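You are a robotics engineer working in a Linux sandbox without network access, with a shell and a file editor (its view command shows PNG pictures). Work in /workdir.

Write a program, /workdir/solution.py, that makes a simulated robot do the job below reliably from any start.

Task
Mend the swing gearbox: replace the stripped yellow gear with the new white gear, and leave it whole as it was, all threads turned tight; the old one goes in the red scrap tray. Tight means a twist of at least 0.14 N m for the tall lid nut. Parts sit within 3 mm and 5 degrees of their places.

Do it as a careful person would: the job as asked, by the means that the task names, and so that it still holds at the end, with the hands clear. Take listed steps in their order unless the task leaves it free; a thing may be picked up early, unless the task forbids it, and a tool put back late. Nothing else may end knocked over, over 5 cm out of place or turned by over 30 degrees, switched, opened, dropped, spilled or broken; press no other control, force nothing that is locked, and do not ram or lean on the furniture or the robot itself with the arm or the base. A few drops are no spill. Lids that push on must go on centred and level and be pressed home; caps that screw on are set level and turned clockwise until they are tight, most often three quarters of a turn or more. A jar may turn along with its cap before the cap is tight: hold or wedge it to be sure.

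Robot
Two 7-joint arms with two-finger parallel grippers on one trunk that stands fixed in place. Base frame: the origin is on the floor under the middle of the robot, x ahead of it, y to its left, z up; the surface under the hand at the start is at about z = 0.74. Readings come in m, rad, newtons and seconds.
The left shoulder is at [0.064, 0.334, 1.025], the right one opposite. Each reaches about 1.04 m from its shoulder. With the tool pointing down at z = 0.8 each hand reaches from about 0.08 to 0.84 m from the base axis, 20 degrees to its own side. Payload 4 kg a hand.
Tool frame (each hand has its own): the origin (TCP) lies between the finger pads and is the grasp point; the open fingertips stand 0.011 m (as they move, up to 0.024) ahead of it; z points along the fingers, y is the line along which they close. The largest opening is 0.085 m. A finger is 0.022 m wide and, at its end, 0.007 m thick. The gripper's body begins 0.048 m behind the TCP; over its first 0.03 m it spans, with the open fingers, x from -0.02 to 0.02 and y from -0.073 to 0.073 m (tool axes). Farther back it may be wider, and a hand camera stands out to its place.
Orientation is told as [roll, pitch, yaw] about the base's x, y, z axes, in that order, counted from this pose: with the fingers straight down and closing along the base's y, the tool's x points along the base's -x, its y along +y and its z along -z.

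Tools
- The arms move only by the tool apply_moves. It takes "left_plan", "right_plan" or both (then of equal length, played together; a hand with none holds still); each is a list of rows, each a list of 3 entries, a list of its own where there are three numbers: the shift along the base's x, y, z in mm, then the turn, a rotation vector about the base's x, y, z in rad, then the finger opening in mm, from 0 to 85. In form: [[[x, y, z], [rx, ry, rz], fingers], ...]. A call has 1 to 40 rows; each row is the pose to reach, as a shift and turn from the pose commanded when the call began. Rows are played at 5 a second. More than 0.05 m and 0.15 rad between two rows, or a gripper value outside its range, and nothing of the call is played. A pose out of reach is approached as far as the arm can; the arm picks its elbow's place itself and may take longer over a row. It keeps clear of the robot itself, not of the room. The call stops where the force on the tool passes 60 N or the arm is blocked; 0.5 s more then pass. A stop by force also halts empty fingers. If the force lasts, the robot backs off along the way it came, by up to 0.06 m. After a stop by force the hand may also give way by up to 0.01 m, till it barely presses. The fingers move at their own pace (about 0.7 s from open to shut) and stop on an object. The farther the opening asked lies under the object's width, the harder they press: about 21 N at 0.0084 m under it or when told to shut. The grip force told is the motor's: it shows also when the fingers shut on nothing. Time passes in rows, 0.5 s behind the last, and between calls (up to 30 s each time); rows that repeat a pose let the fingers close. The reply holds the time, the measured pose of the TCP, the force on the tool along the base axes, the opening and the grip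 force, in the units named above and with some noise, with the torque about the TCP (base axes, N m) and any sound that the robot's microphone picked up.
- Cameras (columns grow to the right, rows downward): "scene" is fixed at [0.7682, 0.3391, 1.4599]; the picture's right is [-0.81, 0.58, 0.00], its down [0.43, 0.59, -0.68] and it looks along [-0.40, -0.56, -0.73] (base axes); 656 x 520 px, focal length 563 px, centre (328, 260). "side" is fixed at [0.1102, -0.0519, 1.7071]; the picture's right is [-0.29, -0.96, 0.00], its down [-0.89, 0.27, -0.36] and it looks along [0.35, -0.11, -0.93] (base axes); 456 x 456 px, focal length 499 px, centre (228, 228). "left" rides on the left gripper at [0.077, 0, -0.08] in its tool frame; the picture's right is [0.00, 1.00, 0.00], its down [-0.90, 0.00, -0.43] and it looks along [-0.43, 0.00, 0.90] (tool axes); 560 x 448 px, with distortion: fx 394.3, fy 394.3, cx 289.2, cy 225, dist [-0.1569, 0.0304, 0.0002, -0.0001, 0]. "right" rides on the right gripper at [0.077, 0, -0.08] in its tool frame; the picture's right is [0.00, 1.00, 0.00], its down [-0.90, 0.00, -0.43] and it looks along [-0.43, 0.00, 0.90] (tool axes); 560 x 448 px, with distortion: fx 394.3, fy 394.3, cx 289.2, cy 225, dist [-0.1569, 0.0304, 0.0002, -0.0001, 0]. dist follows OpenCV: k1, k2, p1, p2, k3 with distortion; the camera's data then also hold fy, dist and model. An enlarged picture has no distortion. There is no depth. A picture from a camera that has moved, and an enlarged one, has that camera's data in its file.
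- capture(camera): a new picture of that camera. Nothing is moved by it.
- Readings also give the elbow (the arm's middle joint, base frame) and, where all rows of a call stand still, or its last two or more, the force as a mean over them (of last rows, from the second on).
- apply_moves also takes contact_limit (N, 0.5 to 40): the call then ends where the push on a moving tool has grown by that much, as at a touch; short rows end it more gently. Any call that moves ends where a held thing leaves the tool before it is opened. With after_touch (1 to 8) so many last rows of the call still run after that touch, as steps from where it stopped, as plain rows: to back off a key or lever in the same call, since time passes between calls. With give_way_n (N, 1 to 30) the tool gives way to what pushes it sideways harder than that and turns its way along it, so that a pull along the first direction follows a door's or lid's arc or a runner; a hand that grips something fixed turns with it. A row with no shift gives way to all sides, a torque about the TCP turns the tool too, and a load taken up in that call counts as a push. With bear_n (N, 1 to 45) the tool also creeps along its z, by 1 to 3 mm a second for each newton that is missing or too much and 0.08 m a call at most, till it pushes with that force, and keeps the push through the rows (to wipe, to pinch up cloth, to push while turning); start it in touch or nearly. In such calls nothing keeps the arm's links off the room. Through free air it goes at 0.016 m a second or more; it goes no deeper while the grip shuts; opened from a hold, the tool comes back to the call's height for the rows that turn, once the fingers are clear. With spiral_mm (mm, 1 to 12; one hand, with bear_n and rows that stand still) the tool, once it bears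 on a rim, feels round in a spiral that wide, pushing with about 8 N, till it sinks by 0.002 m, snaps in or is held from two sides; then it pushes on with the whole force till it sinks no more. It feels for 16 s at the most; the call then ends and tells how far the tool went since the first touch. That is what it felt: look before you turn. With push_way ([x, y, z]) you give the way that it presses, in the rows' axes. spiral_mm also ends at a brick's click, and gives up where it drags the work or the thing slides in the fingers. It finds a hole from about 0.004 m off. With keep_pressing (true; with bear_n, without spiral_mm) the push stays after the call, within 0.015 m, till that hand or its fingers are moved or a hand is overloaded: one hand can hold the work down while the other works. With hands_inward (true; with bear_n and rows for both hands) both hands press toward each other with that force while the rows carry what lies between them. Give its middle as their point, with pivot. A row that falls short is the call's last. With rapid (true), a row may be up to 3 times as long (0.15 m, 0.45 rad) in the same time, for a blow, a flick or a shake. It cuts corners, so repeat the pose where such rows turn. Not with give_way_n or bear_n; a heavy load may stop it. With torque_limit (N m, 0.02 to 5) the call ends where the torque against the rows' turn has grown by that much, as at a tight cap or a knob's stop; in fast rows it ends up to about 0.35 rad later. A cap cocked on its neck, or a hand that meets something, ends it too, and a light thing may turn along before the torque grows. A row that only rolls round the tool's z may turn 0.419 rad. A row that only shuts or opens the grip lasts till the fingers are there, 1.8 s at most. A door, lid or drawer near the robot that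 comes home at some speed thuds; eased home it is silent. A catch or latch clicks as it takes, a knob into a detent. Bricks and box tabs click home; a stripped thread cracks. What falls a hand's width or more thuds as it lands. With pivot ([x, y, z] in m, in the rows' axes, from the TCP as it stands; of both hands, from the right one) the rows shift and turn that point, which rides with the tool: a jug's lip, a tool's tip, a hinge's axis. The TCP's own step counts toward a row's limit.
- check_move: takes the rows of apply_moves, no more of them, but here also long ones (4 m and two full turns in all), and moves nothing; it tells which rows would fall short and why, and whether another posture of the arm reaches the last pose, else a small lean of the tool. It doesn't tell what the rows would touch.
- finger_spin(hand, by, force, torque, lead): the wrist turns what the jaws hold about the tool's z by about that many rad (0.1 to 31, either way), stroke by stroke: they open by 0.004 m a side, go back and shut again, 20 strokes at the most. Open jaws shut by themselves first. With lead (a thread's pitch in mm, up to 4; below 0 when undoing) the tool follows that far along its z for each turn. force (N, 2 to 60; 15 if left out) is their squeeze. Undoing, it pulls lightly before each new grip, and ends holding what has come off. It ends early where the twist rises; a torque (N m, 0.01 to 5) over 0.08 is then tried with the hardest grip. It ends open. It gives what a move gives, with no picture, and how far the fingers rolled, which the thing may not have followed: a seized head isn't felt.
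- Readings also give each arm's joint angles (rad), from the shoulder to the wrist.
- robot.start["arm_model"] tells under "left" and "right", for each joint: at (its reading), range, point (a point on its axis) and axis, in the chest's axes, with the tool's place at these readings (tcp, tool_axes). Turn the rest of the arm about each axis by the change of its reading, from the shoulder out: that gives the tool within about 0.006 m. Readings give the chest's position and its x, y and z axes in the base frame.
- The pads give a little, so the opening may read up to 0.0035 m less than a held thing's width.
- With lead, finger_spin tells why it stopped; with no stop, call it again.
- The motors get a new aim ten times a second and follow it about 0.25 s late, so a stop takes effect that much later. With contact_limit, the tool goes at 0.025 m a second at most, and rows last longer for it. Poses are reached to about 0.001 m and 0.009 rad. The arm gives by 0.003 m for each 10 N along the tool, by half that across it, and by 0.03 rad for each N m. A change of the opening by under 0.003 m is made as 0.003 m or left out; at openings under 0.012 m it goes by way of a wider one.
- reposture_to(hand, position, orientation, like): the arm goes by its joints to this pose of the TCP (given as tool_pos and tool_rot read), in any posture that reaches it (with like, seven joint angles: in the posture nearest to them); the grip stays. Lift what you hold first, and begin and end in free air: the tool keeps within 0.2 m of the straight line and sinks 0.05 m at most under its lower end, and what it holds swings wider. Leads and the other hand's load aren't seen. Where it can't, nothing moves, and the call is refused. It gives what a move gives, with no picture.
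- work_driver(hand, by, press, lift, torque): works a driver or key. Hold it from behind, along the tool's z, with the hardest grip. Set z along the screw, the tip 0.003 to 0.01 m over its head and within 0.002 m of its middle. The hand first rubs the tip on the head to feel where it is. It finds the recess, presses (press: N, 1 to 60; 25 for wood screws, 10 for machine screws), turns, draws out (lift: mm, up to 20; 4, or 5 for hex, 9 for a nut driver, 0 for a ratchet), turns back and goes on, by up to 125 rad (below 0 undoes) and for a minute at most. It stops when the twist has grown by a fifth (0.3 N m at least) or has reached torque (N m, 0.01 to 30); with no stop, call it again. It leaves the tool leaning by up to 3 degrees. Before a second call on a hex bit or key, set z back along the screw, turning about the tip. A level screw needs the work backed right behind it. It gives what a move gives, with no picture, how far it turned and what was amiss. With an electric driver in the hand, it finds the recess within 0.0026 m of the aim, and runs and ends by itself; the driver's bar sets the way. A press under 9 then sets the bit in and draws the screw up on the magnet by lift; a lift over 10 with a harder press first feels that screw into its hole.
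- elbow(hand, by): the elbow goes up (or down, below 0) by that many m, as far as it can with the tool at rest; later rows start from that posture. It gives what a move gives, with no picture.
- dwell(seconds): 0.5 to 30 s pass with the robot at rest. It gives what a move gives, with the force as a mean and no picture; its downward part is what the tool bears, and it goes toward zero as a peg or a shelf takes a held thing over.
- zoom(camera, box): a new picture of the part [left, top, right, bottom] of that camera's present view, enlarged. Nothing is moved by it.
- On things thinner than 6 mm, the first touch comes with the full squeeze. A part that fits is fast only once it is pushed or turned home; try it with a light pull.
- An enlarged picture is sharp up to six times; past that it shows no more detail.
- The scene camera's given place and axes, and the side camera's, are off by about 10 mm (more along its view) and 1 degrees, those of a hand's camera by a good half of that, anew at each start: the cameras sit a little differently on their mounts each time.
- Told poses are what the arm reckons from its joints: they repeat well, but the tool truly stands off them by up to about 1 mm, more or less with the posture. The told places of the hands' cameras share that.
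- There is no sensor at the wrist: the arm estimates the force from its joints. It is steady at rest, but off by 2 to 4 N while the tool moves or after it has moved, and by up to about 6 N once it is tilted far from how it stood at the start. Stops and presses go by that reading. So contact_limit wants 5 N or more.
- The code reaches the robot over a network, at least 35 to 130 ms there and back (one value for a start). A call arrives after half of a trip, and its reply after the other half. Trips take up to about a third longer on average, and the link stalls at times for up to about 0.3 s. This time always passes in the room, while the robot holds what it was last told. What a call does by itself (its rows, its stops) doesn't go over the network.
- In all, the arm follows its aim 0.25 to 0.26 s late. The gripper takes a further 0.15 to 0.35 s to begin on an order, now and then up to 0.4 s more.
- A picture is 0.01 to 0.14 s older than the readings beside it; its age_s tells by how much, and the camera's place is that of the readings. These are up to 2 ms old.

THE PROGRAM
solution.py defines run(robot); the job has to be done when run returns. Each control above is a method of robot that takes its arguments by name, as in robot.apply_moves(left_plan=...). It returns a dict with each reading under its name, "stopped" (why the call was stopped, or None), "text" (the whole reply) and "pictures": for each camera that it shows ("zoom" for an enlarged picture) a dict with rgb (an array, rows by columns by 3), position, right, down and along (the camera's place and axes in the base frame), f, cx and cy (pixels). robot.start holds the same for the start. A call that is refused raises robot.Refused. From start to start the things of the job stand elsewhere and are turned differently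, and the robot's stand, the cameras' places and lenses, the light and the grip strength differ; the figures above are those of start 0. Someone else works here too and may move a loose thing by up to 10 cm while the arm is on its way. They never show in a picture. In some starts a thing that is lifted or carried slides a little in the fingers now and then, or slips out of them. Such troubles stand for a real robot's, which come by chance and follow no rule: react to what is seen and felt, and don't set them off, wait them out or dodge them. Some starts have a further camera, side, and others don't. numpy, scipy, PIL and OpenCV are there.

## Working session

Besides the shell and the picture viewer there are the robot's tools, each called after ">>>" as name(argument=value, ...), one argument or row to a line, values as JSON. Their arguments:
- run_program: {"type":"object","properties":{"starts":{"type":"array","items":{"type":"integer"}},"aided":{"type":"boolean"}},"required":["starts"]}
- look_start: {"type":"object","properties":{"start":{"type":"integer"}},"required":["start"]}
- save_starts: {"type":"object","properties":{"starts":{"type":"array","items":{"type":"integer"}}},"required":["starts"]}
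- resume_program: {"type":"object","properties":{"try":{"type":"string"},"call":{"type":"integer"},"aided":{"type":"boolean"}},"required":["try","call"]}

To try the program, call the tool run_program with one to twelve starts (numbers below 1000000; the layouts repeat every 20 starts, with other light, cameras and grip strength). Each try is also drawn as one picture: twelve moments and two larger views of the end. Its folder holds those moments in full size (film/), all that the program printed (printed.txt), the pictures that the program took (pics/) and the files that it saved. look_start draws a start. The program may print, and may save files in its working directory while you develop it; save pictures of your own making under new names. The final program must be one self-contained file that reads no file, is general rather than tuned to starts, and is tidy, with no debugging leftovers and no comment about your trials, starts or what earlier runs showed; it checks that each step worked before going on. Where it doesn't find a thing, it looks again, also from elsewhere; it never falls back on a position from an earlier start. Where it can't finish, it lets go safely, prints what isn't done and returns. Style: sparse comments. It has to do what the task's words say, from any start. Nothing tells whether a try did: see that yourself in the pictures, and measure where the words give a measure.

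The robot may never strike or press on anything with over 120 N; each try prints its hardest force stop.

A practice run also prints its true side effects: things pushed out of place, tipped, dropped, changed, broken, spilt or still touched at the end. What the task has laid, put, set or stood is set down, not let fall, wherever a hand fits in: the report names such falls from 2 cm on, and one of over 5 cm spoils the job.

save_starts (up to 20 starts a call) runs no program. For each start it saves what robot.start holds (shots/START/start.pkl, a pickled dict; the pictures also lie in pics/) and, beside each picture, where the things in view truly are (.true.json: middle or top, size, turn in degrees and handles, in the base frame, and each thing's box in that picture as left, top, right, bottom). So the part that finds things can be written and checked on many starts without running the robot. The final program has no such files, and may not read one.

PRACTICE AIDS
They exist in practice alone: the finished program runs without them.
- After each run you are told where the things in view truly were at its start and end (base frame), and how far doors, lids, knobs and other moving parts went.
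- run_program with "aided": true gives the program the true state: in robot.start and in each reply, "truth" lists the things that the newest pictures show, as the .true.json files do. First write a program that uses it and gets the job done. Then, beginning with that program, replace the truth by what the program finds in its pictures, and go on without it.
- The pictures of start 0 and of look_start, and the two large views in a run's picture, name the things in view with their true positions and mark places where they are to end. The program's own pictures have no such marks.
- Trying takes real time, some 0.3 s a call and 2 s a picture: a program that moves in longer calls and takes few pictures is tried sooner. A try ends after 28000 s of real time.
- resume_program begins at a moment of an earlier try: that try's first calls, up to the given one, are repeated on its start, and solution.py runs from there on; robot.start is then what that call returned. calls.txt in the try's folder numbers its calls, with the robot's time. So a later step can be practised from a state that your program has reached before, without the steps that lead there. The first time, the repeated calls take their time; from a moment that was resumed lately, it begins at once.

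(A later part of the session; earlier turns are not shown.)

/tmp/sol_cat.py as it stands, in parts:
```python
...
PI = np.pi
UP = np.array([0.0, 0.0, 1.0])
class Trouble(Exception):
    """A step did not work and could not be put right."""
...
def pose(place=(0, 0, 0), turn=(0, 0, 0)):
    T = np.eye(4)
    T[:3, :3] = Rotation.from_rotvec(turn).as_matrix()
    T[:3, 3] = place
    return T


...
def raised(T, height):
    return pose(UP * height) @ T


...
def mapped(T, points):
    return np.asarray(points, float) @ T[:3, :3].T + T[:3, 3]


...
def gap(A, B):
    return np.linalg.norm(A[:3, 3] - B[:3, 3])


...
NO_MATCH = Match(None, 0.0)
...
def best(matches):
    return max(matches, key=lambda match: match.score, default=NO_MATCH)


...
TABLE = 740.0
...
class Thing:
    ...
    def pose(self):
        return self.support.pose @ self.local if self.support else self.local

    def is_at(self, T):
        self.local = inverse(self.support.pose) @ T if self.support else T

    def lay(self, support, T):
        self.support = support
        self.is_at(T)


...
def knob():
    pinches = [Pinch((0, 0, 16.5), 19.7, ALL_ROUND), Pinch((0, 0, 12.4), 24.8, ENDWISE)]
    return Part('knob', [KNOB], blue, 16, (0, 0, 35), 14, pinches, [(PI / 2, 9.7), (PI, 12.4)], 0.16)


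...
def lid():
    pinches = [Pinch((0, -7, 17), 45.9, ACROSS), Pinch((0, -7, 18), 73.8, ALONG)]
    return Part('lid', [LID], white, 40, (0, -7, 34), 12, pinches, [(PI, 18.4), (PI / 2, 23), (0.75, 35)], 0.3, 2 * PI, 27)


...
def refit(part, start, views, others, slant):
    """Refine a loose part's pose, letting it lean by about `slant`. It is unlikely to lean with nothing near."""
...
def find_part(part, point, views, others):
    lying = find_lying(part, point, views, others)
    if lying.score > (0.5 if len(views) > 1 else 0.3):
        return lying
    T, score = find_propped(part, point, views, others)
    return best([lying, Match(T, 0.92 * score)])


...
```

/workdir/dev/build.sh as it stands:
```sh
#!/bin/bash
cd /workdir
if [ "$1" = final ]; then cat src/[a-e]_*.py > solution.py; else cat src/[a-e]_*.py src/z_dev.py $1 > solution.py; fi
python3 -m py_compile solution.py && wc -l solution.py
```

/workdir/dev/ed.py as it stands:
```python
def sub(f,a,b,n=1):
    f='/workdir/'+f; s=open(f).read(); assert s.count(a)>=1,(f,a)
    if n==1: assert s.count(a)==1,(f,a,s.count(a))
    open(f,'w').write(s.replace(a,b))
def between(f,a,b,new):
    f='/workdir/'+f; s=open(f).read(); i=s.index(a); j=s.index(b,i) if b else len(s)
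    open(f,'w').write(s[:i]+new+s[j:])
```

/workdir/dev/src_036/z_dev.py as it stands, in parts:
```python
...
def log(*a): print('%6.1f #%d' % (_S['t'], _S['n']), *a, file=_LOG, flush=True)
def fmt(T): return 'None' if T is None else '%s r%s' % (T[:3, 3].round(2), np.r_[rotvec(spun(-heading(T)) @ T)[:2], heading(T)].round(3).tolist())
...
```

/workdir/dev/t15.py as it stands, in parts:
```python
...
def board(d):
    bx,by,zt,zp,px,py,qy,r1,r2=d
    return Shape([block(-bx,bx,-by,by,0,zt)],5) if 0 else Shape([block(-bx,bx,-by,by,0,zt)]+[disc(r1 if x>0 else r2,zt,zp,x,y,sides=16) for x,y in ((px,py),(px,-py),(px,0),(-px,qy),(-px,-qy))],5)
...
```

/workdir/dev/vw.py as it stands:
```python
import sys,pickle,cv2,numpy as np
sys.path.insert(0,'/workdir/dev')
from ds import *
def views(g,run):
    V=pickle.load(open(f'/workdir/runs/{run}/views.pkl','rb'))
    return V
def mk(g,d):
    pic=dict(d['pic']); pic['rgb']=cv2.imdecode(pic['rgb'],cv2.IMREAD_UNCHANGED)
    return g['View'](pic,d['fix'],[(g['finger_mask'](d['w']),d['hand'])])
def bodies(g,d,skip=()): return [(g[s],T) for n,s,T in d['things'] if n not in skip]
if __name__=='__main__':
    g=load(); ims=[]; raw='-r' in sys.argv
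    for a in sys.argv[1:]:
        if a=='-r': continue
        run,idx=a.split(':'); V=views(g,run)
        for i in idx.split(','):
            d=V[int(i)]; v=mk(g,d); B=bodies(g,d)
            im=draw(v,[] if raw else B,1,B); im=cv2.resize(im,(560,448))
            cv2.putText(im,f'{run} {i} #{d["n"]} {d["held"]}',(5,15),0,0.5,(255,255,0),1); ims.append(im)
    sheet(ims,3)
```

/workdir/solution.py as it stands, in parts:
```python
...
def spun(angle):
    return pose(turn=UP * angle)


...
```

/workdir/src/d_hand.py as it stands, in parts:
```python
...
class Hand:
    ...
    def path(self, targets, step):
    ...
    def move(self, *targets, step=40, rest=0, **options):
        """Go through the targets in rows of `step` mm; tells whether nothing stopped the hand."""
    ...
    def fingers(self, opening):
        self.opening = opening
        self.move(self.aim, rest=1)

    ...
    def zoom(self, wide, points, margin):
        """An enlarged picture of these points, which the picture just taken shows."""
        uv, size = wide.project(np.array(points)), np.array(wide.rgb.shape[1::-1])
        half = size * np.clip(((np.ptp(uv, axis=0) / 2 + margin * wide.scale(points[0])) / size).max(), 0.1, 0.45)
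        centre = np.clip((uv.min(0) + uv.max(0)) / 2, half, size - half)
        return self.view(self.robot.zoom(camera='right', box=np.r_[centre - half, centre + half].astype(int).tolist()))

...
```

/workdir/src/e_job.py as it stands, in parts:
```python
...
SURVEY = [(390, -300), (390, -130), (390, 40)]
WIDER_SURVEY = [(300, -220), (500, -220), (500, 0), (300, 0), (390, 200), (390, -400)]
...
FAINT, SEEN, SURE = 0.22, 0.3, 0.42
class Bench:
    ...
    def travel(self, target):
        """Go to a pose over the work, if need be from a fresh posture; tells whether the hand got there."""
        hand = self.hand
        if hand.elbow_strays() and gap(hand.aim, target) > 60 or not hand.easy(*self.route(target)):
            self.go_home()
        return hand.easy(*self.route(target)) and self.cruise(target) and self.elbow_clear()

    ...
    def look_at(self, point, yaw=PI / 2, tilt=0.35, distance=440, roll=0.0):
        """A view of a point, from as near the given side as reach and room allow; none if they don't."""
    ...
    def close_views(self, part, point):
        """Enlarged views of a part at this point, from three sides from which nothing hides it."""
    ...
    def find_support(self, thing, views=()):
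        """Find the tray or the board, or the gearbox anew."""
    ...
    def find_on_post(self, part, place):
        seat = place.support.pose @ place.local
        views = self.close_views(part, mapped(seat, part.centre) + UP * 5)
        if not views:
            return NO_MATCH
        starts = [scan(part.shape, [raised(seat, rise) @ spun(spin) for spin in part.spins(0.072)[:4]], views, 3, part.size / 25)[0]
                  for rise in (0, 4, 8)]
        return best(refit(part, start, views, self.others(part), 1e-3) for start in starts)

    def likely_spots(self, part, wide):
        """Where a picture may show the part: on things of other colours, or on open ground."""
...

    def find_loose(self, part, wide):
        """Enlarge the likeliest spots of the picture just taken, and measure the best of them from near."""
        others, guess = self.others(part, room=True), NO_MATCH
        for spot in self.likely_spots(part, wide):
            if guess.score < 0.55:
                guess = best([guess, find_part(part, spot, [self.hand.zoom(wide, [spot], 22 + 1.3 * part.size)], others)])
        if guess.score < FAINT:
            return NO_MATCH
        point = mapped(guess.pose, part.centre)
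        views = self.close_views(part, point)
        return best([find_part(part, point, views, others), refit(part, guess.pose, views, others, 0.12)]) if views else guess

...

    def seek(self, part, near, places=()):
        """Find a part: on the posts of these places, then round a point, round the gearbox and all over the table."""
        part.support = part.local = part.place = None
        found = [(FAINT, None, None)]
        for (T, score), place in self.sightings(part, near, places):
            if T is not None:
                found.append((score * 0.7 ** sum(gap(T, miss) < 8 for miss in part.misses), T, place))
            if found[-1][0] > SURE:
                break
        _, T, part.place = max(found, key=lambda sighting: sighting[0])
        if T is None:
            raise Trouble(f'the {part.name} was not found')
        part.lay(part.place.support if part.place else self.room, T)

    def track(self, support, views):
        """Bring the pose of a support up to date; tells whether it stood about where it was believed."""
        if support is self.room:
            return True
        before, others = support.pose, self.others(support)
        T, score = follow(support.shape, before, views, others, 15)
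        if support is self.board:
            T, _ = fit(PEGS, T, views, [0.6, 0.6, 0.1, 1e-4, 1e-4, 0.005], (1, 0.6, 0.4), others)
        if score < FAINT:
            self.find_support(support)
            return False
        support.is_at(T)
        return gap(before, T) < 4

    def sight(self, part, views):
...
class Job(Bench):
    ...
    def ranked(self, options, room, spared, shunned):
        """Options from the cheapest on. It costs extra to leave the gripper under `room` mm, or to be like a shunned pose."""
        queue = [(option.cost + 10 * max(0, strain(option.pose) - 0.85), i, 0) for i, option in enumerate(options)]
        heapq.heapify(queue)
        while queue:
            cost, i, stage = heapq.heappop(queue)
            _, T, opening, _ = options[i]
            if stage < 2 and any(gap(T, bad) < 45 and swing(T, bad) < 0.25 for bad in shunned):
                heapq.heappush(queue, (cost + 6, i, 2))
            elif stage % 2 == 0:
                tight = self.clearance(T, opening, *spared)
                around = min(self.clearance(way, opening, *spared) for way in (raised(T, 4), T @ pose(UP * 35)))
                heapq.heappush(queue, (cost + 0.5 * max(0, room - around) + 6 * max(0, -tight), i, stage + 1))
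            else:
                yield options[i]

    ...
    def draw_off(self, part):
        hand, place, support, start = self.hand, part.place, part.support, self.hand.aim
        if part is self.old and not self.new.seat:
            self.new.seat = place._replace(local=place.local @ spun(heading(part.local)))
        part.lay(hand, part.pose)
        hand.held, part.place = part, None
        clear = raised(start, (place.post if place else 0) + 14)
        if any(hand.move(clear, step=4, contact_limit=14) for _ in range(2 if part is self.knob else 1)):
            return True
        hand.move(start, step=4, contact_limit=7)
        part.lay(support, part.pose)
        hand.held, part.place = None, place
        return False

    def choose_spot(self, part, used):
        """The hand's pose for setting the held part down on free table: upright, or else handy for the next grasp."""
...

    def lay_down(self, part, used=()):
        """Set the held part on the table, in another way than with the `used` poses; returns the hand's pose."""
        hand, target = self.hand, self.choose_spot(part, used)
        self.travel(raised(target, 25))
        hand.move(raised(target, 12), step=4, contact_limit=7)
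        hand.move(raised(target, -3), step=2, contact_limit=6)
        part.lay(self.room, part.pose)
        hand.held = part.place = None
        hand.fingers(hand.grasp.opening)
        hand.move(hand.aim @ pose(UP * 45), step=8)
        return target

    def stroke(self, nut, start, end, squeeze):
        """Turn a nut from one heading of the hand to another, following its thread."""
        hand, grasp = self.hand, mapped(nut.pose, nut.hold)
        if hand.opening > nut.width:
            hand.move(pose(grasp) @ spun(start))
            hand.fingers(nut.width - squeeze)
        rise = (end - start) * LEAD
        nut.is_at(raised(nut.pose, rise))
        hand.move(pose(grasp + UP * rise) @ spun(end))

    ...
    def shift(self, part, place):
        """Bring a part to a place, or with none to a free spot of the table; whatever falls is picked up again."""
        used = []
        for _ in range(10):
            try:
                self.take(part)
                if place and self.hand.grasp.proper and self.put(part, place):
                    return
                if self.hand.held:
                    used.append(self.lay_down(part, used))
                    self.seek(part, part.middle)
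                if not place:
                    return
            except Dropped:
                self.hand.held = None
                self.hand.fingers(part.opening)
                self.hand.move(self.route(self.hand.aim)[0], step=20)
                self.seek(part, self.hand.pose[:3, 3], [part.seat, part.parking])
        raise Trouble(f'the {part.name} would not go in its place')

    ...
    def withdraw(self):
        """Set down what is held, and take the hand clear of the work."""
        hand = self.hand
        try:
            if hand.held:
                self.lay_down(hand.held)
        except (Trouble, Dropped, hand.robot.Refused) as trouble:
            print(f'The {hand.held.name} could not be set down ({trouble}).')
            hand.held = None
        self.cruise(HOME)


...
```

```bash
cd /workdir && python3 - <<'E'
import sys; sys.path.insert(0,'dev')
from ed import *
F='src/e_job.py'
sub(F,'''        return best(refit(part, start, views, self.others(part), 1e-3) for start in starts)
''','''        matches = [refit(part, start, views, self.others(part), 1e-3) for start in starts]
        return best(match for match in matches if np.hypot(*(match.pose - seat)[:2, 3]) < 3)
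''')
between(F,'    def find_loose(','    def seek(','''    def find_near(self, part, point, *guesses):
        views, others = self.close_views(part, point), self.others(part, room=True)
        if not views:
            return best(guesses)
        return best([find_part(part, point, views, others), *(refit(part, T, views, others, 0.12) for T, _ in guesses)])

    def find_loose(self, part, wide):
        """Enlarge the likeliest spots of the picture just taken, and measure the best of them from near."""
        others, guess = self.others(part, room=True), NO_MATCH
        for spot in self.likely_spots(part, wide):
            if guess.score < 0.55:
                guess = best([guess, find_part(part, spot, [self.hand.zoom(wide, [spot], 22 + 1.3 * part.size)], others)])
        return self.find_near(part, mapped(guess.pose, part.centre), guess) if guess.score > FAINT else NO_MATCH

    def sweep(self, part, places, yaw=PI / 2, tilt=0.35):
        for x, y, *_ in places:
            for wide in self.look_at((x, y, TABLE), yaw, tilt, 420):
                yield self.find_loose(part, wide), None

    def sightings(self, part, near, places):
        for place in places:
            if place and place.post:
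                yield self.find_on_post(part, place), place
        yield from self.sweep(part, [near])
        yield from self.sweep(part, [near], 3 * PI / 2, 0.1)
        for yaw in 3 * PI / 2, 5.9, PI / 2:
            yield from self.sweep(part, [self.gearbox.pose[:3, 3]], yaw, 0)
        for y in (14, -24) if self.lid.place is not self.lid.seat else ():
            yield self.find_near(part, mapped(self.gearbox.pose, (0, y, 62))), None
        yield from self.sweep(part, SURVEY + WIDER_SURVEY)

''')
sub(F,'then round a point, round the gearbox and all over the table."""','then round a point, round and in the gearbox, and all over the table."""')
sub(F,'''        if score < FAINT:
            self.find_support(support)
            return False
        support.is_at(T)
        return gap(before, T) < 4
''','''        if score < FAINT or gap(before, T) > 4:
            self.find_support(support)
            return False
        support.is_at(T)
        return True
''')
sub(F,'''                heapq.heappush(queue, (cost + 0.5 * max(0, room - around) + 6 * max(0, -tight), i, stage + 1))
''','''                if tight > -6:
                    heapq.heappush(queue, (cost + 0.5 * max(0, room - around) + 6 * max(0, -tight), i, stage + 1))
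''')
sub(F,'''        clear = raised(start, (place.post if place else 0) + 14)
        if any(hand.move(clear, step=4, contact_limit=14) for _ in range(2 if part is self.knob else 1)):
''','''        way = [raised(start, place.post + 14)] if place else [raised(start @ pose(UP * back), 4) for back in (0, 40)]
        if any(hand.move(*way, step=4, contact_limit=14) for _ in range(2 if place is self.knob.seat else 1)):
''')
between(F,'    def lay_down(','    def stroke(','''    def lay_down(self, part, used):
        """Set the held part on the table, in another way than with the `used` poses of the hand, and add this one to them."""
        hand = self.hand
        for _ in range(4):
            target = self.choose_spot(part, used)
            used.append(target)
            if self.travel(raised(target, 25)) and hand.move(raised(target, 12), step=4, contact_limit=7):
                break
        else:
            raise Trouble(f'no spot was reached for the {part.name}')
        hand.move(raised(target, -3), step=2, contact_limit=6)
        part.lay(self.room, part.pose)
        hand.held = part.place = None
        hand.fingers(hand.grasp.opening)
        hand.move(hand.aim @ pose(UP * 45), step=8)

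''')
sub(F,"used.append(self.lay_down(part, used))","self.lay_down(part, used)")
sub(F,"self.lay_down(hand.held)","self.lay_down(hand.held, [])")
E
grep -n "used" src/e_job.py; cat dev/x_near.py dev/x_spring.py; cat dev/t27.py
```

```text
365:    def choose_spot(self, part, used):
382:        return self.choose(options, 10, [part], used)
384:    def lay_down(self, part, used):
385:        """Set the held part on the table, in another way than with the `used` poses of the hand, and add this one to them."""
388:            target = self.choose_spot(part, used)
389:            used.append(target)
513:        used = []
520:                    self.lay_down(part, used)
561:        except (Trouble, Dropped, hand.robot.Refused) as trouble:
573:    except (Trouble, robot.Refused) as trouble:

# ---- practice harness: let go of carried parts at random moments
_rng = np.random.default_rng(int(abs(np.sum(np.array([1.])))))
_D = dict(part=None, left=None, count={}, p=0.4)
_get = _Robot.__getattr__
def _getattr(s, name):
    call = _get(s, name)
    if name != 'apply_moves': return call
    def apply_moves(**kw):
        hand = _S['job'].hand; part = hand.held
        if 'rng' not in _D: _D['rng'] = np.random.default_rng(int(np.asarray(s.start['pictures']['scene']['rgb'], float).sum()) % 100003 + _SEED)
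        rng = _D['rng']
        if part is not _D['part']:
            _D['part'] = part; _D['left'] = None
            if part and _D['count'].get(id(part), 0) < 1 and rng.random() < _D['p'] * _WEIGHT.get(part.name, 1):
                _D['left'] = int(rng.integers(1, 26)); _D['low'] = part.pose[2, 3] + 12
        if part and _D['left'] is not None and 'right_plan' in kw and 'bear_n' not in kw:
            rows = kw['right_plan']
            for k, row in enumerate(rows):
                if hand.aim[2, 3] + row[0][2] + part.local[2, 3] > _D['low'] or _D['low'] < 0:
                    _D['low'] = -1; _D['left'] -= 1
                    if _NEAR:
                        d = np.hypot(*(hand.aim[:2, 3] + row[0][:2] - _S['job'].gearbox.pose[:2, 3]))
                        _D['left'] = 0 if d < 75 and hand.aim[2, 3] + row[0][2] + part.local[2, 3] > 860 and rng.random() < (0.5 if d > 2 else 0.12) else 5
                if _D['left'] == 0:
                    wide = min(85, hand.grasp.width + 5)
                    tail = (rows[k:] + rows[-1:] * 3)[:3]
                    plan = (rows[:k] + [[r[0], r[1], wide] for r in tail])[:38]
                    plan += [[plan[-1][0], plan[-1][1], wide], [plan[-1][0], plan[-1][1], max(0, hand.grasp.width - 9)]]
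                    log('HARNESS left the tool', part.name, hand.aim[:3, 3] + row[0])
                    _D['left'] = None; _D['count'][id(part)] = 1
                    rep = dict(call(**dict(kw, right_plan=plan))); rep['stopped'] = 'the held thing left the tool'
                    return rep
        return call(**kw)
    return apply_moves
_Robot.__getattr__ = _getattr
_SEED = 0
_WEIGHT = {'lid nut': 0.6}
_NEAR = False


# ---- practice harness: let go of carried parts at random moments
_rng = np.random.default_rng(int(abs(np.sum(np.array([1.])))))
_D = dict(part=None, left=None, count={}, p=0.4)
_get = _Robot.__getattr__
def _getattr(s, name):
    call = _get(s, name)
    if name != 'apply_moves': return call
    def apply_moves(**kw):
        hand = _S['job'].hand; part = hand.held
        if 'rng' not in _D: _D['rng'] = np.random.default_rng(int(np.asarray(s.start['pictures']['scene']['rgb'], float).sum()) % 100003 + _SEED)
        rng = _D['rng']
        if part is not _D['part']:
            _D['part'] = part; _D['left'] = None
            if part and _D['count'].get(id(part), 0) < _MAX.get(part.name, 1) and hand.grasp.proper and rng.random() < _D['p'] * _WEIGHT.get(part.name, 1):
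                _D['left'] = int(rng.integers(1, 16)); globals()['_NEAR'] = rng.random() < 0.5; _D['low'] = part.pose[2, 3] + 12
        if part and _D['left'] is not None and 'right_plan' in kw and 'bear_n' not in kw:
            rows = kw['right_plan']
            for k, row in enumerate(rows):
                if hand.aim[2, 3] + row[0][2] + part.local[2, 3] > _D['low'] or _D['low'] < 0:
                    _D['low'] = -1; _D['left'] -= 1
                    if _NEAR:
                        d = np.hypot(*(hand.aim[:2, 3] + row[0][:2] - _S['job'].gearbox.pose[:2, 3]))
                        _D['left'] = 0 if d < 75 and hand.aim[2, 3] + row[0][2] + part.local[2, 3] > 860 and rng.random() < (0.5 if d > 2 else 0.12) else 5
                if _D['left'] == 0:
                    wide = min(85, hand.grasp.width + 5)
                    tail = (rows[k:] + rows[-1:] * 3)[:3]
                    plan = (rows[:k] + [[r[0], r[1], wide] for r in tail])[:38]
                    plan += [[plan[-1][0], plan[-1][1], wide], [plan[-1][0], plan[-1][1], max(0, hand.grasp.width - 9)]]
                    log('HARNESS left the tool', part.name, hand.aim[:3, 3] + row[0])
                    _D['left'] = None; _D['count'][id(part)] = _D['count'].get(id(part), 0) + 1
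                    rep = dict(call(**dict(kw, right_plan=plan))); rep['stopped'] = 'the held thing left the tool'
                    return rep
        return call(**kw)
    return apply_moves
_Robot.__getattr__ = _getattr
_SEED = 0
_WEIGHT = {'lid nut': 0.6}
_NEAR = False

_SEED = 2; _D['p'] = 1; _WEIGHT = {'spring': 0.8, 'lid nut': 0.1, 'knob': 0.15, 'lid': 0.1, 'old gear': 0.1, 'new gear': 0.1}; _MAX = {'spring': 2}
"""planner on made-up lying parts"""
import sys,time; sys.path.insert(0,'/workdir/dev')
from vw import *
g=load(('a_core','b_models','c_find','d_hand','e_job')); globals().update({k:v for k,v in g.items() if not k.startswith('__') and k not in('views',)})
st=pickle.load(open('/workdir/shots/1/start.pkl','rb'))
class R: start=st; Refused=Exception
g['Hand'].reaches=lambda s,*a: True
V=pickle.load(open('/workdir/runs/035_start60/views.pkl','rb')); th={n:P for n,s,P in V[-1]['things']}
rng=np.random.default_rng(1)
for kind in sys.argv[1].split(','):
  for k in range(int(sys.argv[2])):
    job=Job(R)
    for t in job.gearbox,job.board,job.tray: t.is_at(th[t.name])
    job.room.is_at(pose(job.gearbox.pose[:3,3]))
    p={'new':job.new,'nut':job.nuts[0],'knob':job.knob,'lid':job.lid,'spring':job.spring}[kind]
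    tilt,h=p.rests[1 if len(sys.argv)<4 else int(sys.argv[3])]
    while True:
        c=job.gearbox.pose[:3,3]+[rng.uniform(-150,150),rng.uniform(-150,300),h]
        for s,P,z in (BOARD,job.board.pose,12),(GEARBOX,job.gearbox.pose,8):
            if s.distance(mapped(inverse(P),[c-UP*(h-3)]))<0: c=c+UP*z
        if min(s.distance(mapped(inverse(P),[c+UP*4])) for s,P in job.others(p))>min(h+3,p.size): break
    T=pose(c)@spun(rng.uniform(0,6.28))@pose(turn=(tilt,0,0))@pose(-p.centre)
    p.lay(job.room,T); t=time.time()
    out=[]; used=[]
    for cycle in range(5):
        try: gr=job.choose_grasp(p,[])
        except Trouble: out.append('TROUBLE'); break
        if gr.proper: out.append('DONE'); break
        H=p.pose@gr.local; clr=job.clearance(H,gr.opening)
        p.support=None; p.local=inverse(gr.local); job.hand.grasp=gr
        Q=job.choose_spot(p,used); used.append(Q); E=Q@p.local; rest,h=min([r for r in p.rests if not 0<r[0]<1],key=lambda r:abs(r[0]-lean(E)))
        out.append('[w%.0f l%.2f y%.1f c%.1f -> %s l%.2f y%.1f s%.2f t%.2f]'%(gr.width,lean(H),wrist_yaw(H),clr,(Q-job.room.pose)[:2,3].round(),lean(Q),wrist_yaw(Q),strain(Q),lean(E)))
        ax=np.cross(UP,E[:3,2])+1e-9; mid=mapped(E,p.centre); mid[2]=job.room.pose[2,3]+h
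        N=pose(turn=unit(ax)*(rest-lean(E)))@E; p.lay(job.room,placed(N,mid-N[:3,:3]@p.centre))
    print(kind,(c-job.gearbox.pose[:3,3]).round(),*out,'%.0fs'%(time.time()-t),flush=True)
```

```bash
cd /workdir && diff <(tail -1 runs/037_start106/solution.py) <(tail -1 dev/x_spring.py) && cat > dev/x_belief.py <<'E'

# ---- practice harness: the belief about a support is off, as if it had been pushed
def _shake(name):
    f = getattr(Job, name)
    def g(self, part, *a):
        rng = _S.setdefault('brng', np.random.default_rng(int(abs(self.board.pose[0, 3]) * 10)))
        support = a[0].support if a else part.support
        if support is not self.room and rng.random() < _SHAKE:
            d = np.r_[rng.uniform(-18, 18, 2), 0]; t = rng.uniform(-0.1, 0.1)
            log('HARNESS belief', support.name, fmt(support.pose), d, t)
            support.is_at(pose(d) @ support.pose @ spun(t))
        return f(self, part, *a)
    setattr(Job, name, g)
_shake('take'); _shake('put'); _SHAKE = 0.3
E
dev/build.sh dev/x_spring.py; OMP_NUM_THREADS=1 timeout 500 python3 dev/t27.py nut,spring 3 | cut -c1-250
```

```text
1589 solution.py
nut [  4. 278.   8.] [w11 l0.30 y2.5 c1.9 -> [-114.   -1.] l1.10 y1.5 s0.74 t0.02] DONE 4s
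nut [-23. 222.  20.] [w20 l0.30 y4.1 c0.3 -> [-114.   14.] l1.10 y1.5 s0.77 t0.02] DONE 2s
nut [76. 92.  8.] [w40 l0.15 y2.1 c-3.6 -> [-140.   20.] l0.00 y3.0 s0.86 t1.57] [w20 l0.30 y4.6 c0.8 -> [-114.   14.] l1.10 y1.5 s0.77 t0.02] DONE 9s
spring [-14. -90.   7.] [w14 l0.00 y4.1 c0.6 -> [-136.   15.] l0.00 y4.5 s0.86 t1.57] [w14 l0.00 y4.5 c2.2 -> [-94.  -6.] l1.10 y1.5 s0.75 t0.47] DONE 3s
spring [-89. -32.   7.] [w14 l0.00 y6.3 c2.2 -> [-94.  -6.] l1.10 y1.5 s0.75 t0.47] DONE 2s
spring [-66.  68.   7.] [w14 l0.00 y1.4 c2.2 -> [-94.  -6.] l1.10 y1.5 s0.75 t0.47] DONE 2s
```

>>> run_program(
  starts=[106,103,112],
  aided=true,
)

```text
start 106: the program ran to its end; ended at 1478 s after 602 calls; force stops 0; side effects: none; picture: runs/039_start106/film.png
truly, at the start (base frame, m): new white gear middle [0.296, 0.022, 0.762], turned -97.0 degrees; gearbox lid middle [0.39, -0.157, 0.816], turned -90.0 degrees; tall lid nut middle [0.39, -0.108, 0.822], turned -90.0 degrees; tall lid nut middle [0.39, -0.206, 0.822], turned -90.0 degrees; blue swing knob middle [0.39, -0.15, 0.851], turned -90.0 degrees; scrap top [0.301, -0.34, 0.744], turned -80.0 degrees; gearbox leaflet middle [0.741, -0.084, 0.873], turned -82.0 degrees; table fan motor middle [0.439, -0.147, 0.795], turned -90.0 degrees; red scrap tray middle [0.301, -0.34, 0.754], turned -80.0 degrees; gearbox parts board middle [0.333, 0.065, 0.75], turned -106.0 degrees
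truly, at the end (base frame, m): new white gear middle [0.39, -0.15, 0.802], turned -112.0 degrees; gearbox lid middle [0.39, -0.157, 0.817], turned -90.0 degrees; tall lid nut middle [0.39, -0.108, 0.822], turned 24.0 degrees; tall lid nut middle [0.39, -0.206, 0.822], turned 54.0 degrees; blue swing knob middle [0.39, -0.15, 0.851], turned -90.0 degrees; stripped yellow gear middle [0.334, -0.334, 0.754], turned 4.0 degrees; scrap top [0.301, -0.34, 0.744], turned -80.0 degrees; table fan motor middle [0.439, -0.147, 0.795], turned -90.0 degrees; gearbox parts board middle [0.333, 0.065, 0.75], turned -106.0 degrees; red scrap tray middle [0.301, -0.34, 0.754], turned -80.0 degrees; gearbox leaflet middle [0.741, -0.084, 0.873], turned -82.0 degrees; red work shorts middle [0.437, 0.395, 0.767], its own corners (two of the hem, then the upper outer ends) [[0.48, 0.357, 0.741], [0.475, 0.484, 0.741], [0.478, 0.425, 0.753], [0.526, 0.395, 0.741]], the middle of its top edge [0.461, 0.536, 0.774], 24% lying open
The gearbox is mended and the old gear is in the tray.
t=1478 elbow -0.38 calls 602

start 103: the program ran to its end; ended at 2179 s after 1048 calls; force stops 0; side effects: none; picture: runs/039_start103/film.png
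truly, at the start (base frame, m): new white gear middle [0.332, 0.106, 0.758], turned 44.0 degrees; gearbox lid middle [0.39, -0.157, 0.816], turned -90.0 degrees; tall lid nut middle [0.39, -0.108, 0.822], turned -90.0 degrees; tall lid nut middle [0.39, -0.206, 0.822], turned -90.0 degrees; blue swing knob middle [0.39, -0.15, 0.851], turned -90.0 degrees; scrap top [0.344, -0.333, 0.744], turned -116.0 degrees; red scrap tray middle [0.344, -0.333, 0.754], turned -116.0 degrees; gearbox leaflet middle [0.718, -0.091, 0.873], turned -83.0 degrees; table fan motor middle [0.439, -0.147, 0.795], turned -90.0 degrees; gearbox parts board middle [0.422, 0.052, 0.75], turned -113.0 degrees
truly, at the end (base frame, m): black crank gear middle [0.39, -0.177, 0.8], turned -90.0 degrees; new white gear middle [0.275, -0.149, 0.75], turned 8.0 degrees; clutch spring middle [0.394, -0.107, 0.754], turned -98.0 degrees; gearbox lid middle [0.419, 0.046, 0.77], turned -113.0 degrees; tall lid nut middle [0.495, 0.067, 0.772], turned -58.0 degrees; tall lid nut middle [0.463, -0.01, 0.772], turned -57.0 degrees; blue swing knob middle [0.378, 0.108, 0.764], turned -103.0 degrees; stripped yellow gear middle [0.39, -0.15, 0.802], turned -90.0 degrees; scrap top [0.344, -0.333, 0.744], turned -116.0 degrees; table fan motor middle [0.439, -0.147, 0.795], turned -90.0 degrees; gearbox parts board middle [0.422, 0.052, 0.75], turned -113.0 degrees; red scrap tray middle [0.344, -0.333, 0.754], turned -116.0 degrees; gearbox leaflet middle [0.718, -0.091, 0.873], turned -83.0 degrees; red work shorts middle [0.437, 0.395, 0.767], its own corners (two of the hem, then the upper outer ends) [[0.48, 0.357, 0.741], [0.475, 0.484, 0.741], [0.478, 0.425, 0.753], [0.526, 0.395, 0.741]],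 the middle of its top edge [0.461, 0.536, 0.774], 24% lying open
Stopped: a place is out of reach. Not done: take off the spring, take off the old gear, fit the new gear, fit the spring, fit the lid, fit the lid nut, fit the lid nut, fit the knob
t=2179 elbow -0.40 calls 1048

start 112: the program ran to its end; ended at 978 s after 429 calls; force stops 0; side effects: none; picture: runs/039_start112/film.png
truly, at the start (base frame, m): new white gear middle [0.297, -0.184, 0.75], turned 138.0 degrees; gearbox lid middle [0.39, -0.157, 0.816], turned -90.0 degrees; tall lid nut middle [0.39, -0.108, 0.822], turned -90.0 degrees; tall lid nut middle [0.39, -0.206, 0.822], turned -90.0 degrees; blue swing knob middle [0.39, -0.15, 0.851], turned -90.0 degrees; scrap top [0.455, -0.352, 0.744], turned -96.0 degrees; gearbox leaflet middle [0.686, -0.092, 0.873], turned -104.0 degrees; table fan motor middle [0.439, -0.147, 0.795], turned -90.0 degrees; gearbox parts board middle [0.355, 0.035, 0.75], turned -90.0 degrees; red scrap tray middle [0.455, -0.352, 0.754], turned -96.0 degrees
truly, at the end (base frame, m): new white gear middle [0.39, -0.15, 0.802], turned 139.0 degrees; gearbox lid middle [0.39, -0.156, 0.816], turned -90.0 degrees; tall lid nut middle [0.39, -0.108, 0.822], turned -16.0 degrees; tall lid nut middle [0.39, -0.206, 0.822], turned -8.0 degrees; blue swing knob middle [0.39, -0.15, 0.851], turned -106.0 degrees; stripped yellow gear middle [0.456, -0.352, 0.754], turned 5.0 degrees; scrap top [0.455, -0.352, 0.744], turned -96.0 degrees; table fan motor middle [0.439, -0.147, 0.795], turned -90.0 degrees; gearbox parts board middle [0.355, 0.034, 0.75], turned -90.0 degrees; gearbox leaflet middle [0.686, -0.092, 0.873], turned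 -104.0 degrees; red scrap tray middle [0.455, -0.352, 0.754], turned -96.0 degrees; red work shorts middle [0.437, 0.395, 0.767], its own corners (two of the hem, then the upper outer ends) [[0.48, 0.357, 0.741], [0.475, 0.484, 0.741], [0.477, 0.425, 0.753], [0.526, 0.395, 0.741]], the middle of its top edge [0.461, 0.536, 0.774], 24% lying open
The gearbox is mended and the old gear is in the tray.
t=978 elbow -0.34 calls 429
```

```bash
cd /workdir; python3 dev/dg.py 039 | cut -c1-2800; grep -c "hardest press" runs/039*/log.txt; grep -E "HARNESS|TRUE clutch" runs/039_start103/log.txt | cut -c1-120
```

```text
039_start103 
    #40 check; #79 DROP[put knob]; #80 heard: thud; #82 seek knob; #112 found  [384.06 -43.68 740.15] r[-0.0, -0.0, 0.0]; #224 DROP[take lid]; #227 seek lid; #236 found  [ 388.79 -148.66 798.58] r[-0.0, 0.001, -0.001]; #266 DROP[put spring]; #269 seek spring; #299 weak spring 0.01 [ 362.9 ; #317 weak spring 0.23 [397.63 ; #335 weak spring 0.24 [397.65 ; #354 weak spring 0.18 [442.67 ; #371 weak spring 0.28 [ 374.3 ; #400 repost; #406 weak spring 0.14 [439.38 ; #423 weak spring 0.25 [ 376.23; #442 weak spring 0.15 [364.6 -; #447 weak spring 0.00 None; #468 weak spring 0.09 [ 189.69; #486 weak spring 0.24 [ 381.16; #505 weak spring 0.13 [389.06 ; #519 weak spring 0.24 [397.21 ; #529 repost; #535 weak spring 0.15 [ 371.79; #535 found  [ 374.3 -135.7 794.55] r[-0.814, 0.008, -0.004]; #536 grasp spring proper True clr -3.5; #543 grip spring NO; #543 seek spring; #560 weak spring 0.27 [ 378.53; #578 weak spring 0.20 [ 382.04; #596 weak spring 0.25 [397.43 ; #615 weak spring 0.18 [431.88 ; #633 weak spring 0.25 [ 374.67; #647 repost; #668 weak spring 0.17 [446.6 -; #685 weak spring 0.22 [ 400.53; #700 weak spring 0.24 [397.38 ; #705 weak spring 0.00 None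; #720 repost; #728 weak spring 0.07 [ 195.46; #747 weak spring 0.18 [431.83 ; #765 weak spring 0.18 [ 382.5 ; #780 weak spring 0.25 [397.65 ; #794 weak spring 0.24 [ 401.44; #794 found  [ 376.05 -131.32 807.34] r[-1.596, -0.0, -0.019]; #795 grasp spring proper False clr 3.6; #804 grip spring NO; #804 seek spring; #822 weak spring 0.24 [ 383.86; #837 weak spring 0.24 [397.56 ; #855 weak spring 0.21 [397.39 ; #869 repost; #875 weak spring 0.21 [398.52 ; #884 weak spring 0.33 [ 399.91; #918 weak spring 0.38 [ 386.27; #927 repost; #936 weak spring 0.21 [ 400.55; #954 weak spring 0.26 [397.26 ; #959 weak spring 0.00 None; #980 weak spring 0.09 [177.9 -; #998 weak spring 0.26 [ 374.27; #1016 weak spring 0.16 [439.51 ; #1030 weak spring 0.23 [397.29 ; #1043 weak spring 0.20 [ 401.61; #1043 found  [ 386.27 -103.56 755.19] r[0.49, 1.51, -0.016]; #1045 repost; #1047 repost
039_start106 S.18 S.21 S.25 | S.18 S.21 S.25 |
    #44 sight new gear NO; #84 found  [ 275.32 -150.07 740.83] r[0.0, 0.0, 0.206]; #196 DROP[take lid]; #198 seek lid; #224 weak lid 0.16 [426.08 44.; #232 repost; #238 found  [ 391.7 -149.41 812.52] r[0.044, -0.045, -0.037]; #266 DROP[take spring]; #269 seek spring; #278 found  [ 389.79 -150.4 811.07] r[0.0, 0.001, -0.002]; #290 DROP[put spring]; #292 seek spring; #310 found  [264.28 49.94 752.01] r[0.0, 0.0, -0.281]; #323 slid[spring][-0.1 -0.3 -1.8]; #379 DROP[put spring]; #382 seek spring; #400 found  [264.62 49.75 751.6 ] r[0.0, 0.0, -0.281]; #430 DROP[put lid]; #433 seek lid; #455 found  [382.53 -93.73 772.04] r[-0.727, -0.077, 0.022]
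039_start112 S.18 S.21 -.25 | S.18 S.21 S.25 |
    #170 DROP[take spring]; #173 seek spring; #182 found  [ 390.43 -149.85 811.66] r[0.002, -0.0, 0.003]; #190 DROP[take spring]; #193 seek spring; #202 found  [ 389.9 -150.43 811.72] r[0.003, -0.0, 0.003]; #276 slid[spring][ 0.1 -0.4 -2. ]
runs/039_start103/log.txt:0
runs/039_start106/log.txt:0
runs/039_start112/log.txt:0
 136.5 #79 HARNESS left the tool knob [385.22 -72.06 910.62]
 495.4 #224 HARNESS left the tool lid [ 388.59 -155.81  895.17]
 548.1 #260         TRUE clutch spring (0.39, -0.15, 0.818) -90.0 0
 558.8 #265         TRUE clutch spring (0.389, -0.15, 0.871) -90.0 0
 558.8 #266 HARNESS left the tool spring [ 388.68 -148.97  899.73]
 561.3 #267         TRUE clutch spring (0.394, -0.107, 0.754) -98.0 90
```

```bash
cd /workdir && cp -r src dev/src_039 && dev/build.sh dev/x_belief.py
```

```text
1562 solution.py
```

>>> run_program(
  starts=[104,105,109],
  aided=true,
)

```text
start 104: the program ran to its end; ended at 1319 s after 625 calls; force stops 0; side effects: none; picture: runs/040_start104/film.png
truly, at the start (base frame, m): new white gear middle [0.251, 0.055, 0.757], turned 151.0 degrees; gearbox lid middle [0.39, -0.157, 0.816], turned -90.0 degrees; tall lid nut middle [0.39, -0.108, 0.822], turned -90.0 degrees; tall lid nut middle [0.39, -0.206, 0.822], turned -90.0 degrees; blue swing knob middle [0.39, -0.15, 0.851], turned -90.0 degrees; scrap top [0.348, -0.318, 0.744], turned -117.0 degrees; gearbox parts board middle [0.36, 0.067, 0.75], turned -102.0 degrees; table fan motor middle [0.439, -0.147, 0.795], turned -90.0 degrees; red scrap tray middle [0.348, -0.318, 0.754], turned -117.0 degrees; gearbox leaflet middle [0.71, -0.158, 0.873], turned -92.0 degrees
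truly, at the end (base frame, m): new white gear middle [0.39, -0.15, 0.802], turned 100.0 degrees; gearbox lid middle [0.39, -0.158, 0.817], turned -90.0 degrees; tall lid nut middle [0.39, -0.108, 0.822], turned 30.0 degrees; tall lid nut middle [0.39, -0.206, 0.822], turned -30.0 degrees; blue swing knob middle [0.39, -0.15, 0.851], turned -89.0 degrees; stripped yellow gear middle [0.349, -0.319, 0.754], turned 0.0 degrees; scrap top [0.348, -0.318, 0.744], turned -117.0 degrees; table fan motor middle [0.439, -0.147, 0.795], turned -90.0 degrees; red scrap tray middle [0.348, -0.318, 0.754], turned -117.0 degrees; gearbox parts board middle [0.36, 0.067, 0.75], turned -102.0 degrees; gearbox leaflet middle [0.71, -0.158, 0.873], turned -92.0 degrees; red work shorts middle [0.437, 0.395, 0.767], its own corners (two of the hem, then the upper outer ends) [[0.48, 0.357, 0.741], [0.475, 0.484, 0.741], [0.478, 0.425, 0.753], [0.526, 0.395, 0.741]], the middle of its top edge [0.461, 0.536, 0.774], 24% lying open
The gearbox is mended and the old gear is in the tray.
t=1319 elbow -0.39 calls 625

start 105: the program ran to its end; ended at 1213 s after 582 calls; force stops 0; side effects: none; picture: runs/040_start105/film.png
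truly, at the start (base frame, m): new white gear middle [0.259, -0.259, 0.75], turned -43.0 degrees; gearbox lid middle [0.39, -0.257, 0.816], turned -90.0 degrees; tall lid nut middle [0.39, -0.208, 0.822], turned -90.0 degrees; tall lid nut middle [0.39, -0.306, 0.822], turned -90.0 degrees; blue swing knob middle [0.39, -0.25, 0.851], turned -90.0 degrees; scrap top [0.308, -0.426, 0.744], turned -70.0 degrees; gearbox leaflet middle [0.675, -0.164, 0.873], turned -89.0 degrees; table fan motor middle [0.439, -0.247, 0.795], turned -90.0 degrees; red scrap tray middle [0.308, -0.426, 0.754], turned -70.0 degrees; gearbox parts board middle [0.355, -0.065, 0.75], turned -90.0 degrees
truly, at the end (base frame, m): new white gear middle [0.39, -0.25, 0.802], turned -90.0 degrees; gearbox lid middle [0.39, -0.256, 0.816], turned -90.0 degrees; tall lid nut middle [0.39, -0.208, 0.822], turned -5.0 degrees; tall lid nut middle [0.39, -0.306, 0.822], turned 17.0 degrees; blue swing knob middle [0.39, -0.25, 0.851], turned 134.0 degrees; stripped yellow gear middle [0.324, -0.42, 0.754], turned 14.0 degrees; scrap top [0.308, -0.426, 0.744], turned -70.0 degrees; table fan motor middle [0.439, -0.247, 0.795], turned -90.0 degrees; gearbox parts board middle [0.355, -0.065, 0.75], turned -90.0 degrees; gearbox leaflet middle [0.675, -0.164, 0.873], turned -89.0 degrees; red scrap tray middle [0.308, -0.426, 0.754], turned -70.0 degrees; red work shorts middle [0.437, 0.295, 0.767], its own corners (two of the hem, then the upper outer ends) [[0.48, 0.257, 0.741], [0.475, 0.384, 0.741], [0.478, 0.325, 0.753], [0.526, 0.295, 0.741]], the middle of its top edge [0.461, 0.436, 0.774], 24% lying open
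The gearbox is mended and the old gear is in the tray.
t=1212 elbow -0.41 calls 582

start 109: the program ran to its end; ended at 1350 s after 637 calls; force stops 0; side effects: none; picture: runs/040_start109/film.png
truly, at the start (base frame, m): new white gear middle [0.355, 0.016, 0.762], turned -160.0 degrees; gearbox lid middle [0.39, -0.157, 0.816], turned -90.0 degrees; tall lid nut middle [0.39, -0.108, 0.822], turned -90.0 degrees; tall lid nut middle [0.39, -0.206, 0.822], turned -90.0 degrees; blue swing knob middle [0.39, -0.15, 0.851], turned -90.0 degrees; scrap top [0.427, -0.387, 0.744], turned -61.0 degrees; red scrap tray middle [0.427, -0.387, 0.754], turned -61.0 degrees; gearbox parts board middle [0.348, 0.056, 0.75], turned -125.0 degrees; table fan motor middle [0.439, -0.147, 0.795], turned -90.0 degrees; gearbox leaflet middle [0.683, -0.196, 0.873], turned -88.0 degrees
truly, at the end (base frame, m): new white gear middle [0.39, -0.151, 0.802], turned -155.0 degrees; gearbox lid middle [0.39, -0.158, 0.817], turned -90.0 degrees; tall lid nut middle [0.39, -0.109, 0.822], turned 25.0 degrees; tall lid nut middle [0.39, -0.207, 0.822], turned -28.0 degrees; blue swing knob middle [0.39, -0.151, 0.851], turned -76.0 degrees; stripped yellow gear middle [0.427, -0.387, 0.754], turned -3.0 degrees; scrap top [0.427, -0.387, 0.744], turned -61.0 degrees; table fan motor middle [0.439, -0.147, 0.795], turned -90.0 degrees; gearbox parts board middle [0.348, 0.056, 0.75], turned -125.0 degrees; gearbox leaflet middle [0.683, -0.196, 0.873], turned -88.0 degrees; red scrap tray middle [0.427, -0.387, 0.754], turned -61.0 degrees; red work shorts middle [0.437, 0.395, 0.767], its own corners (two of the hem, then the upper outer ends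) [[0.48, 0.357, 0.741], [0.475, 0.484, 0.741], [0.477, 0.425, 0.753], [0.526, 0.395, 0.741]], the middle of its top edge [0.461, 0.536, 0.774], 24% lying open
The gearbox is mended and the old gear is in the tray.
t=1350 elbow -0.42 calls 637
```

```bash
cd /workdir; python3 dev/dg.py 040 | cut -c1-2200; for r in 104 105 109; do grep -E "HARNESS|-> find_support|-> track (gearbox|board) False" runs/040_start$r/log.txt | cut -c1-150 | tail -32; done
```

```text
040_start104 S.18 S.21 S.25 | S.18 S.21 S.25 |
    #44 check; #89 find_support board; #101 track board NO; #117 find_support gearbox; #125 track gearbox NO; #162 DROP[put lid nut]; #164 seek lid nut; #169 repost; #198 found  [390.14 -84.31 756.14] r[-1.367, -0.997, -0.017]; #199 grasp lid nut proper False clr 2.6; #207 lay_down lid nut; #214 seek lid nut; #229 found  [274.53 -51.17 740.81] r[-0.001, 0.002, 0.0]; #243 find_support board; #255 track board NO; #265 spiral[lid nut][0.9, -3.9, -9.0]; #389 find_support gearbox; #398 track gearbox NO; #423 slid[spring][-0.  -0.1 -1.7]; #434 find_support board; #444 track board NO; #475 DROP[put lid nut]; #477 seek lid nut; #495 found  [429.45 94.58 752.86] r[-0.002, 0.001, -0.212]; #559 slid[lid nut][ 0.4  0.2 -2.4]; #614 spiral[knob][-0.8, -0.7, 0.2]
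040_start105 S.18 S.21 -.25 | S.18 S.21 -.25 |
    #31 repost; #51 DROP[put knob]; #51 heard: thud stopped in row 12 ; #53 seek knob; #83 found  [370.93 -91.82 778.06] r[1.148, 2.924, -2.393]; #84 grasp knob proper False clr 1.7; #92 lay_down knob; #99 seek knob; #115 weak knob 0.44 [510.56 -5; #115 found  [510.56 -59.32 750.6 ] r[1.389, 0.62, 0.007]; #116 grasp knob proper False clr 2.4; #124 lay_down knob; #131 seek knob; #145 found  [ 294.73 -190.39 740.27] r[0.0, -0.0, -0.0]; #243 find_support board; #255 track board NO; #327 grasp new gear proper False clr 1.0; #335 lay_down new gear; #337 DROP[take new gear]; #337 heard: thud stopped in row 7 (; #356 repost; #362 found  [ 306.27 -285.57 740.97] r[0.0, 0.0, 0.023]; #376 find_support gearbox; #385 track gearbox NO; #441 find_support board; #452 track board NO; #571 spiral[knob][0.3, -0.9, -9.3]
040_start109 S.18 S.21 S.25 | S.18 S.21 S.25 |
    #80 find_support board; #81 DROP[put knob]; #81 heard: thud stopped in row 17 ; #83 seek knob; #118 weak knob 0.40 [ 395.31 -; #133 found  [ 395.18 -308.28 749.95] r[1.032, 1.147, -0.038]; #134 grasp knob proper False clr 2.7; #142 lay_down knob; #149 seek knob; #167 found  [515.13 143.04 749.27] r[1.538, -0.001, -0.049]; #168 grasp knob proper False clr 1.1; #176 lay_down knob; #179 repost; #185 seek knob; #193 repost; #199 found  [254.95 -71.58 739.61] r[0.0, -0.0, 0.0]; #213 find_support board; #225 track board NO; #228 repost; #233 slid[knob][ 0.1  0.2 -1.6]; #321 slid[lid nut][-0.   0.6 -3. ]; #341 slid[lid][ 0.3  0.5 -5.5]; #361 slid[spring][ 0.   0.1 -6.3]; #381 slid[old gear][ 0.   0.3 -6.1]; #401 find_support gearbox; #410 track gearbox NO; #459 slid[lid][ 0.1 -0.1 -5.2]; #524 DROP[put lid nut]; #526 seek lid nut; #544 found  [373.71 -15.19 752.09] r[-0.0, -0.001, -0.61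]; #549 find_support board; #560 track board NO
  39.7 #22   -> find_support tray None [ 347.53 -318.15  740.4 ] r[0.0, 0.0, 2.677]
  45.9 #26   -> find_support board None [360.43  66.87 740.28] r[0.0, 0.0, -0.204]
 149.6 #84 HARNESS belief board [360.43  66.87 740.28] r[0.0, 0.0, -0.204] [-7.1  -0.85  0.  ] -0.09627405286302256
 173.8 #101   -> find_support board None [360.64  66.68 740.57] r[0.0, -0.0, -0.206]
 173.8 #101   -> track board False [360.64  66.68 740.57] r[0.0, -0.0, -0.206]
 188.3 #112 HARNESS belief gearbox [ 389.56 -150.44  740.39] r[0.0, 0.0, 0.003] [-1.52 -3.65  0.  ] 0.04217917932379214
 207.4 #125   -> find_support gearbox None [ 389.55 -150.2   740.4 ] r[0.0, -0.0, -0.001]
 207.4 #125   -> track gearbox False [ 389.55 -150.2   740.4 ] r[0.0, -0.0, -0.001]
 339.2 #160 HARNESS belief board [360.14  67.5  740.54] r[0.0, -0.0, -0.205] [8.14 8.86 0.  ] 0.03972712370477263
 506.5 #255   -> find_support board None [360.44  67.51 740.51] r[0.0, -0.0, -0.206]
 506.5 #255   -> track board False [360.44  67.51 740.51] r[0.0, -0.0, -0.206]
 790.4 #384 HARNESS belief gearbox [ 389.39 -150.26  740.31] r[-0.0, 0.0, 0.001] [3.97 4.83 0.  ] 0.08005735751820511
 807.3 #398   -> find_support gearbox None [ 389.27 -149.99  740.4 ] r[0.0, 0.0, 0.001]
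 807.3 #398   -> track gearbox False [ 389.27 -149.99  740.4 ] r[0.0, 0.0, 0.001]
 855.5 #429 HARNESS belief board [360.46  66.51 740.9 ] r[0.0, -0.0, -0.209] [ 8.54 -6.26  0.  ] -0.07782546391023591
 876.0 #444   -> find_support board None [360.43  66.52 740.17] r[0.0, -0.0, -0.209]
 876.0 #444   -> track board False [360.43  66.52 740.17] r[0.0, -0.0, -0.209]
  39.7 #22   -> find_support tray None [ 308.24 -426.22  740.13] r[-0.0, 0.0, 0.348]
  46.4 #26   -> find_support board None [355.12 -64.91 740.18] r[0.0, -0.0, 0.004]
 523.4 #238 HARNESS belief board [354.95 -64.77 740.47] r[0.0, -0.0, -0.004] [10.37 -3.93  0.  ] 0.06659659090618816
 551.7 #255   -> find_support board None [354.86 -64.8  739.95] r[0.0, -0.0, 0.002]
 551.7 #255   -> track board False [354.86 -64.8  739.95] r[0.0, -0.0, 0.002]
 741.4 #371 HARNESS belief gearbox [ 389.83 -249.39  739.97] r[0.002, -0.001, 0.001] [15.66 -9.46  0.  ] -0.06643780855085787
 758.5 #385   -> find_support gearbox None [ 390.03 -249.76  740.12] r[-0.0, -0.0, 0.001]
 758.5 #385   -> track gearbox False [ 390.03 -249.76  740.12] r[-0.0, -0.0, 0.001]
 835.9 #436 HARNESS belief board [354.98 -64.89 740.71] r[0.0, -0.0, 0.005] [  4.91 -13.37   0.  ] -0.0862396897440939
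 856.4 #452   -> find_support board None [355.33 -64.86 740.12] r[0.0, -0.0, 0.002]
 856.4 #452   -> track board False [355.33 -64.86 740.12] r[0.0, -0.0, 0.002]
  38.9 #22   -> find_support tray None [ 427.19 -387.55  739.75] r[0.0, 0.0, 0.509]
  45.9 #26   -> find_support board None [346.78  55.38 739.87] r[0.0, -0.001, -0.61]
 120.4 #75 HARNESS belief board [346.78  55.38 739.87] r[0.0, -0.001, -0.61] [-15.72 -11.73   0.  ] -0.06843371439598728
 383.1 #225   -> find_support board None [346.94  55.56 740.02] r[0.0, -0.001, -0.611]
 383.1 #225   -> track board False [346.94  55.56 740.02] r[0.0, -0.001, -0.611]
 807.0 #396 HARNESS belief gearbox [ 389.36 -150.32  739.51] r[-0.001, 0.001, -0.002] [ 3.62 -6.02  0.  ] 0.05630511374536626
 824.8 #410   -> find_support gearbox None [ 389.52 -150.63  739.72] r[0.0, 0.0, 0.0]
 824.8 #410   -> track gearbox False [ 389.52 -150.63  739.72] r[0.0, 0.0, 0.0]
 858.1 #430 HARNESS belief gearbox [ 389.44 -150.39  739.64] r[0.0, -0.0, -0.001] [-2.23  0.04  0.  ] -0.0993604249948295
1118.3 #544 HARNESS belief board [346.89  55.72 739.95] r[0.0, -0.001, -0.61] [-10.57 -16.39   0.  ] -0.02927572295940417
1141.2 #560   -> find_support board None [346.82  55.22 739.81] r[0.0, -0.0, -0.612]
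1141.2 #560   -> track board False [346.82  55.22 739.81] r[0.0, -0.0, -0.612]
```

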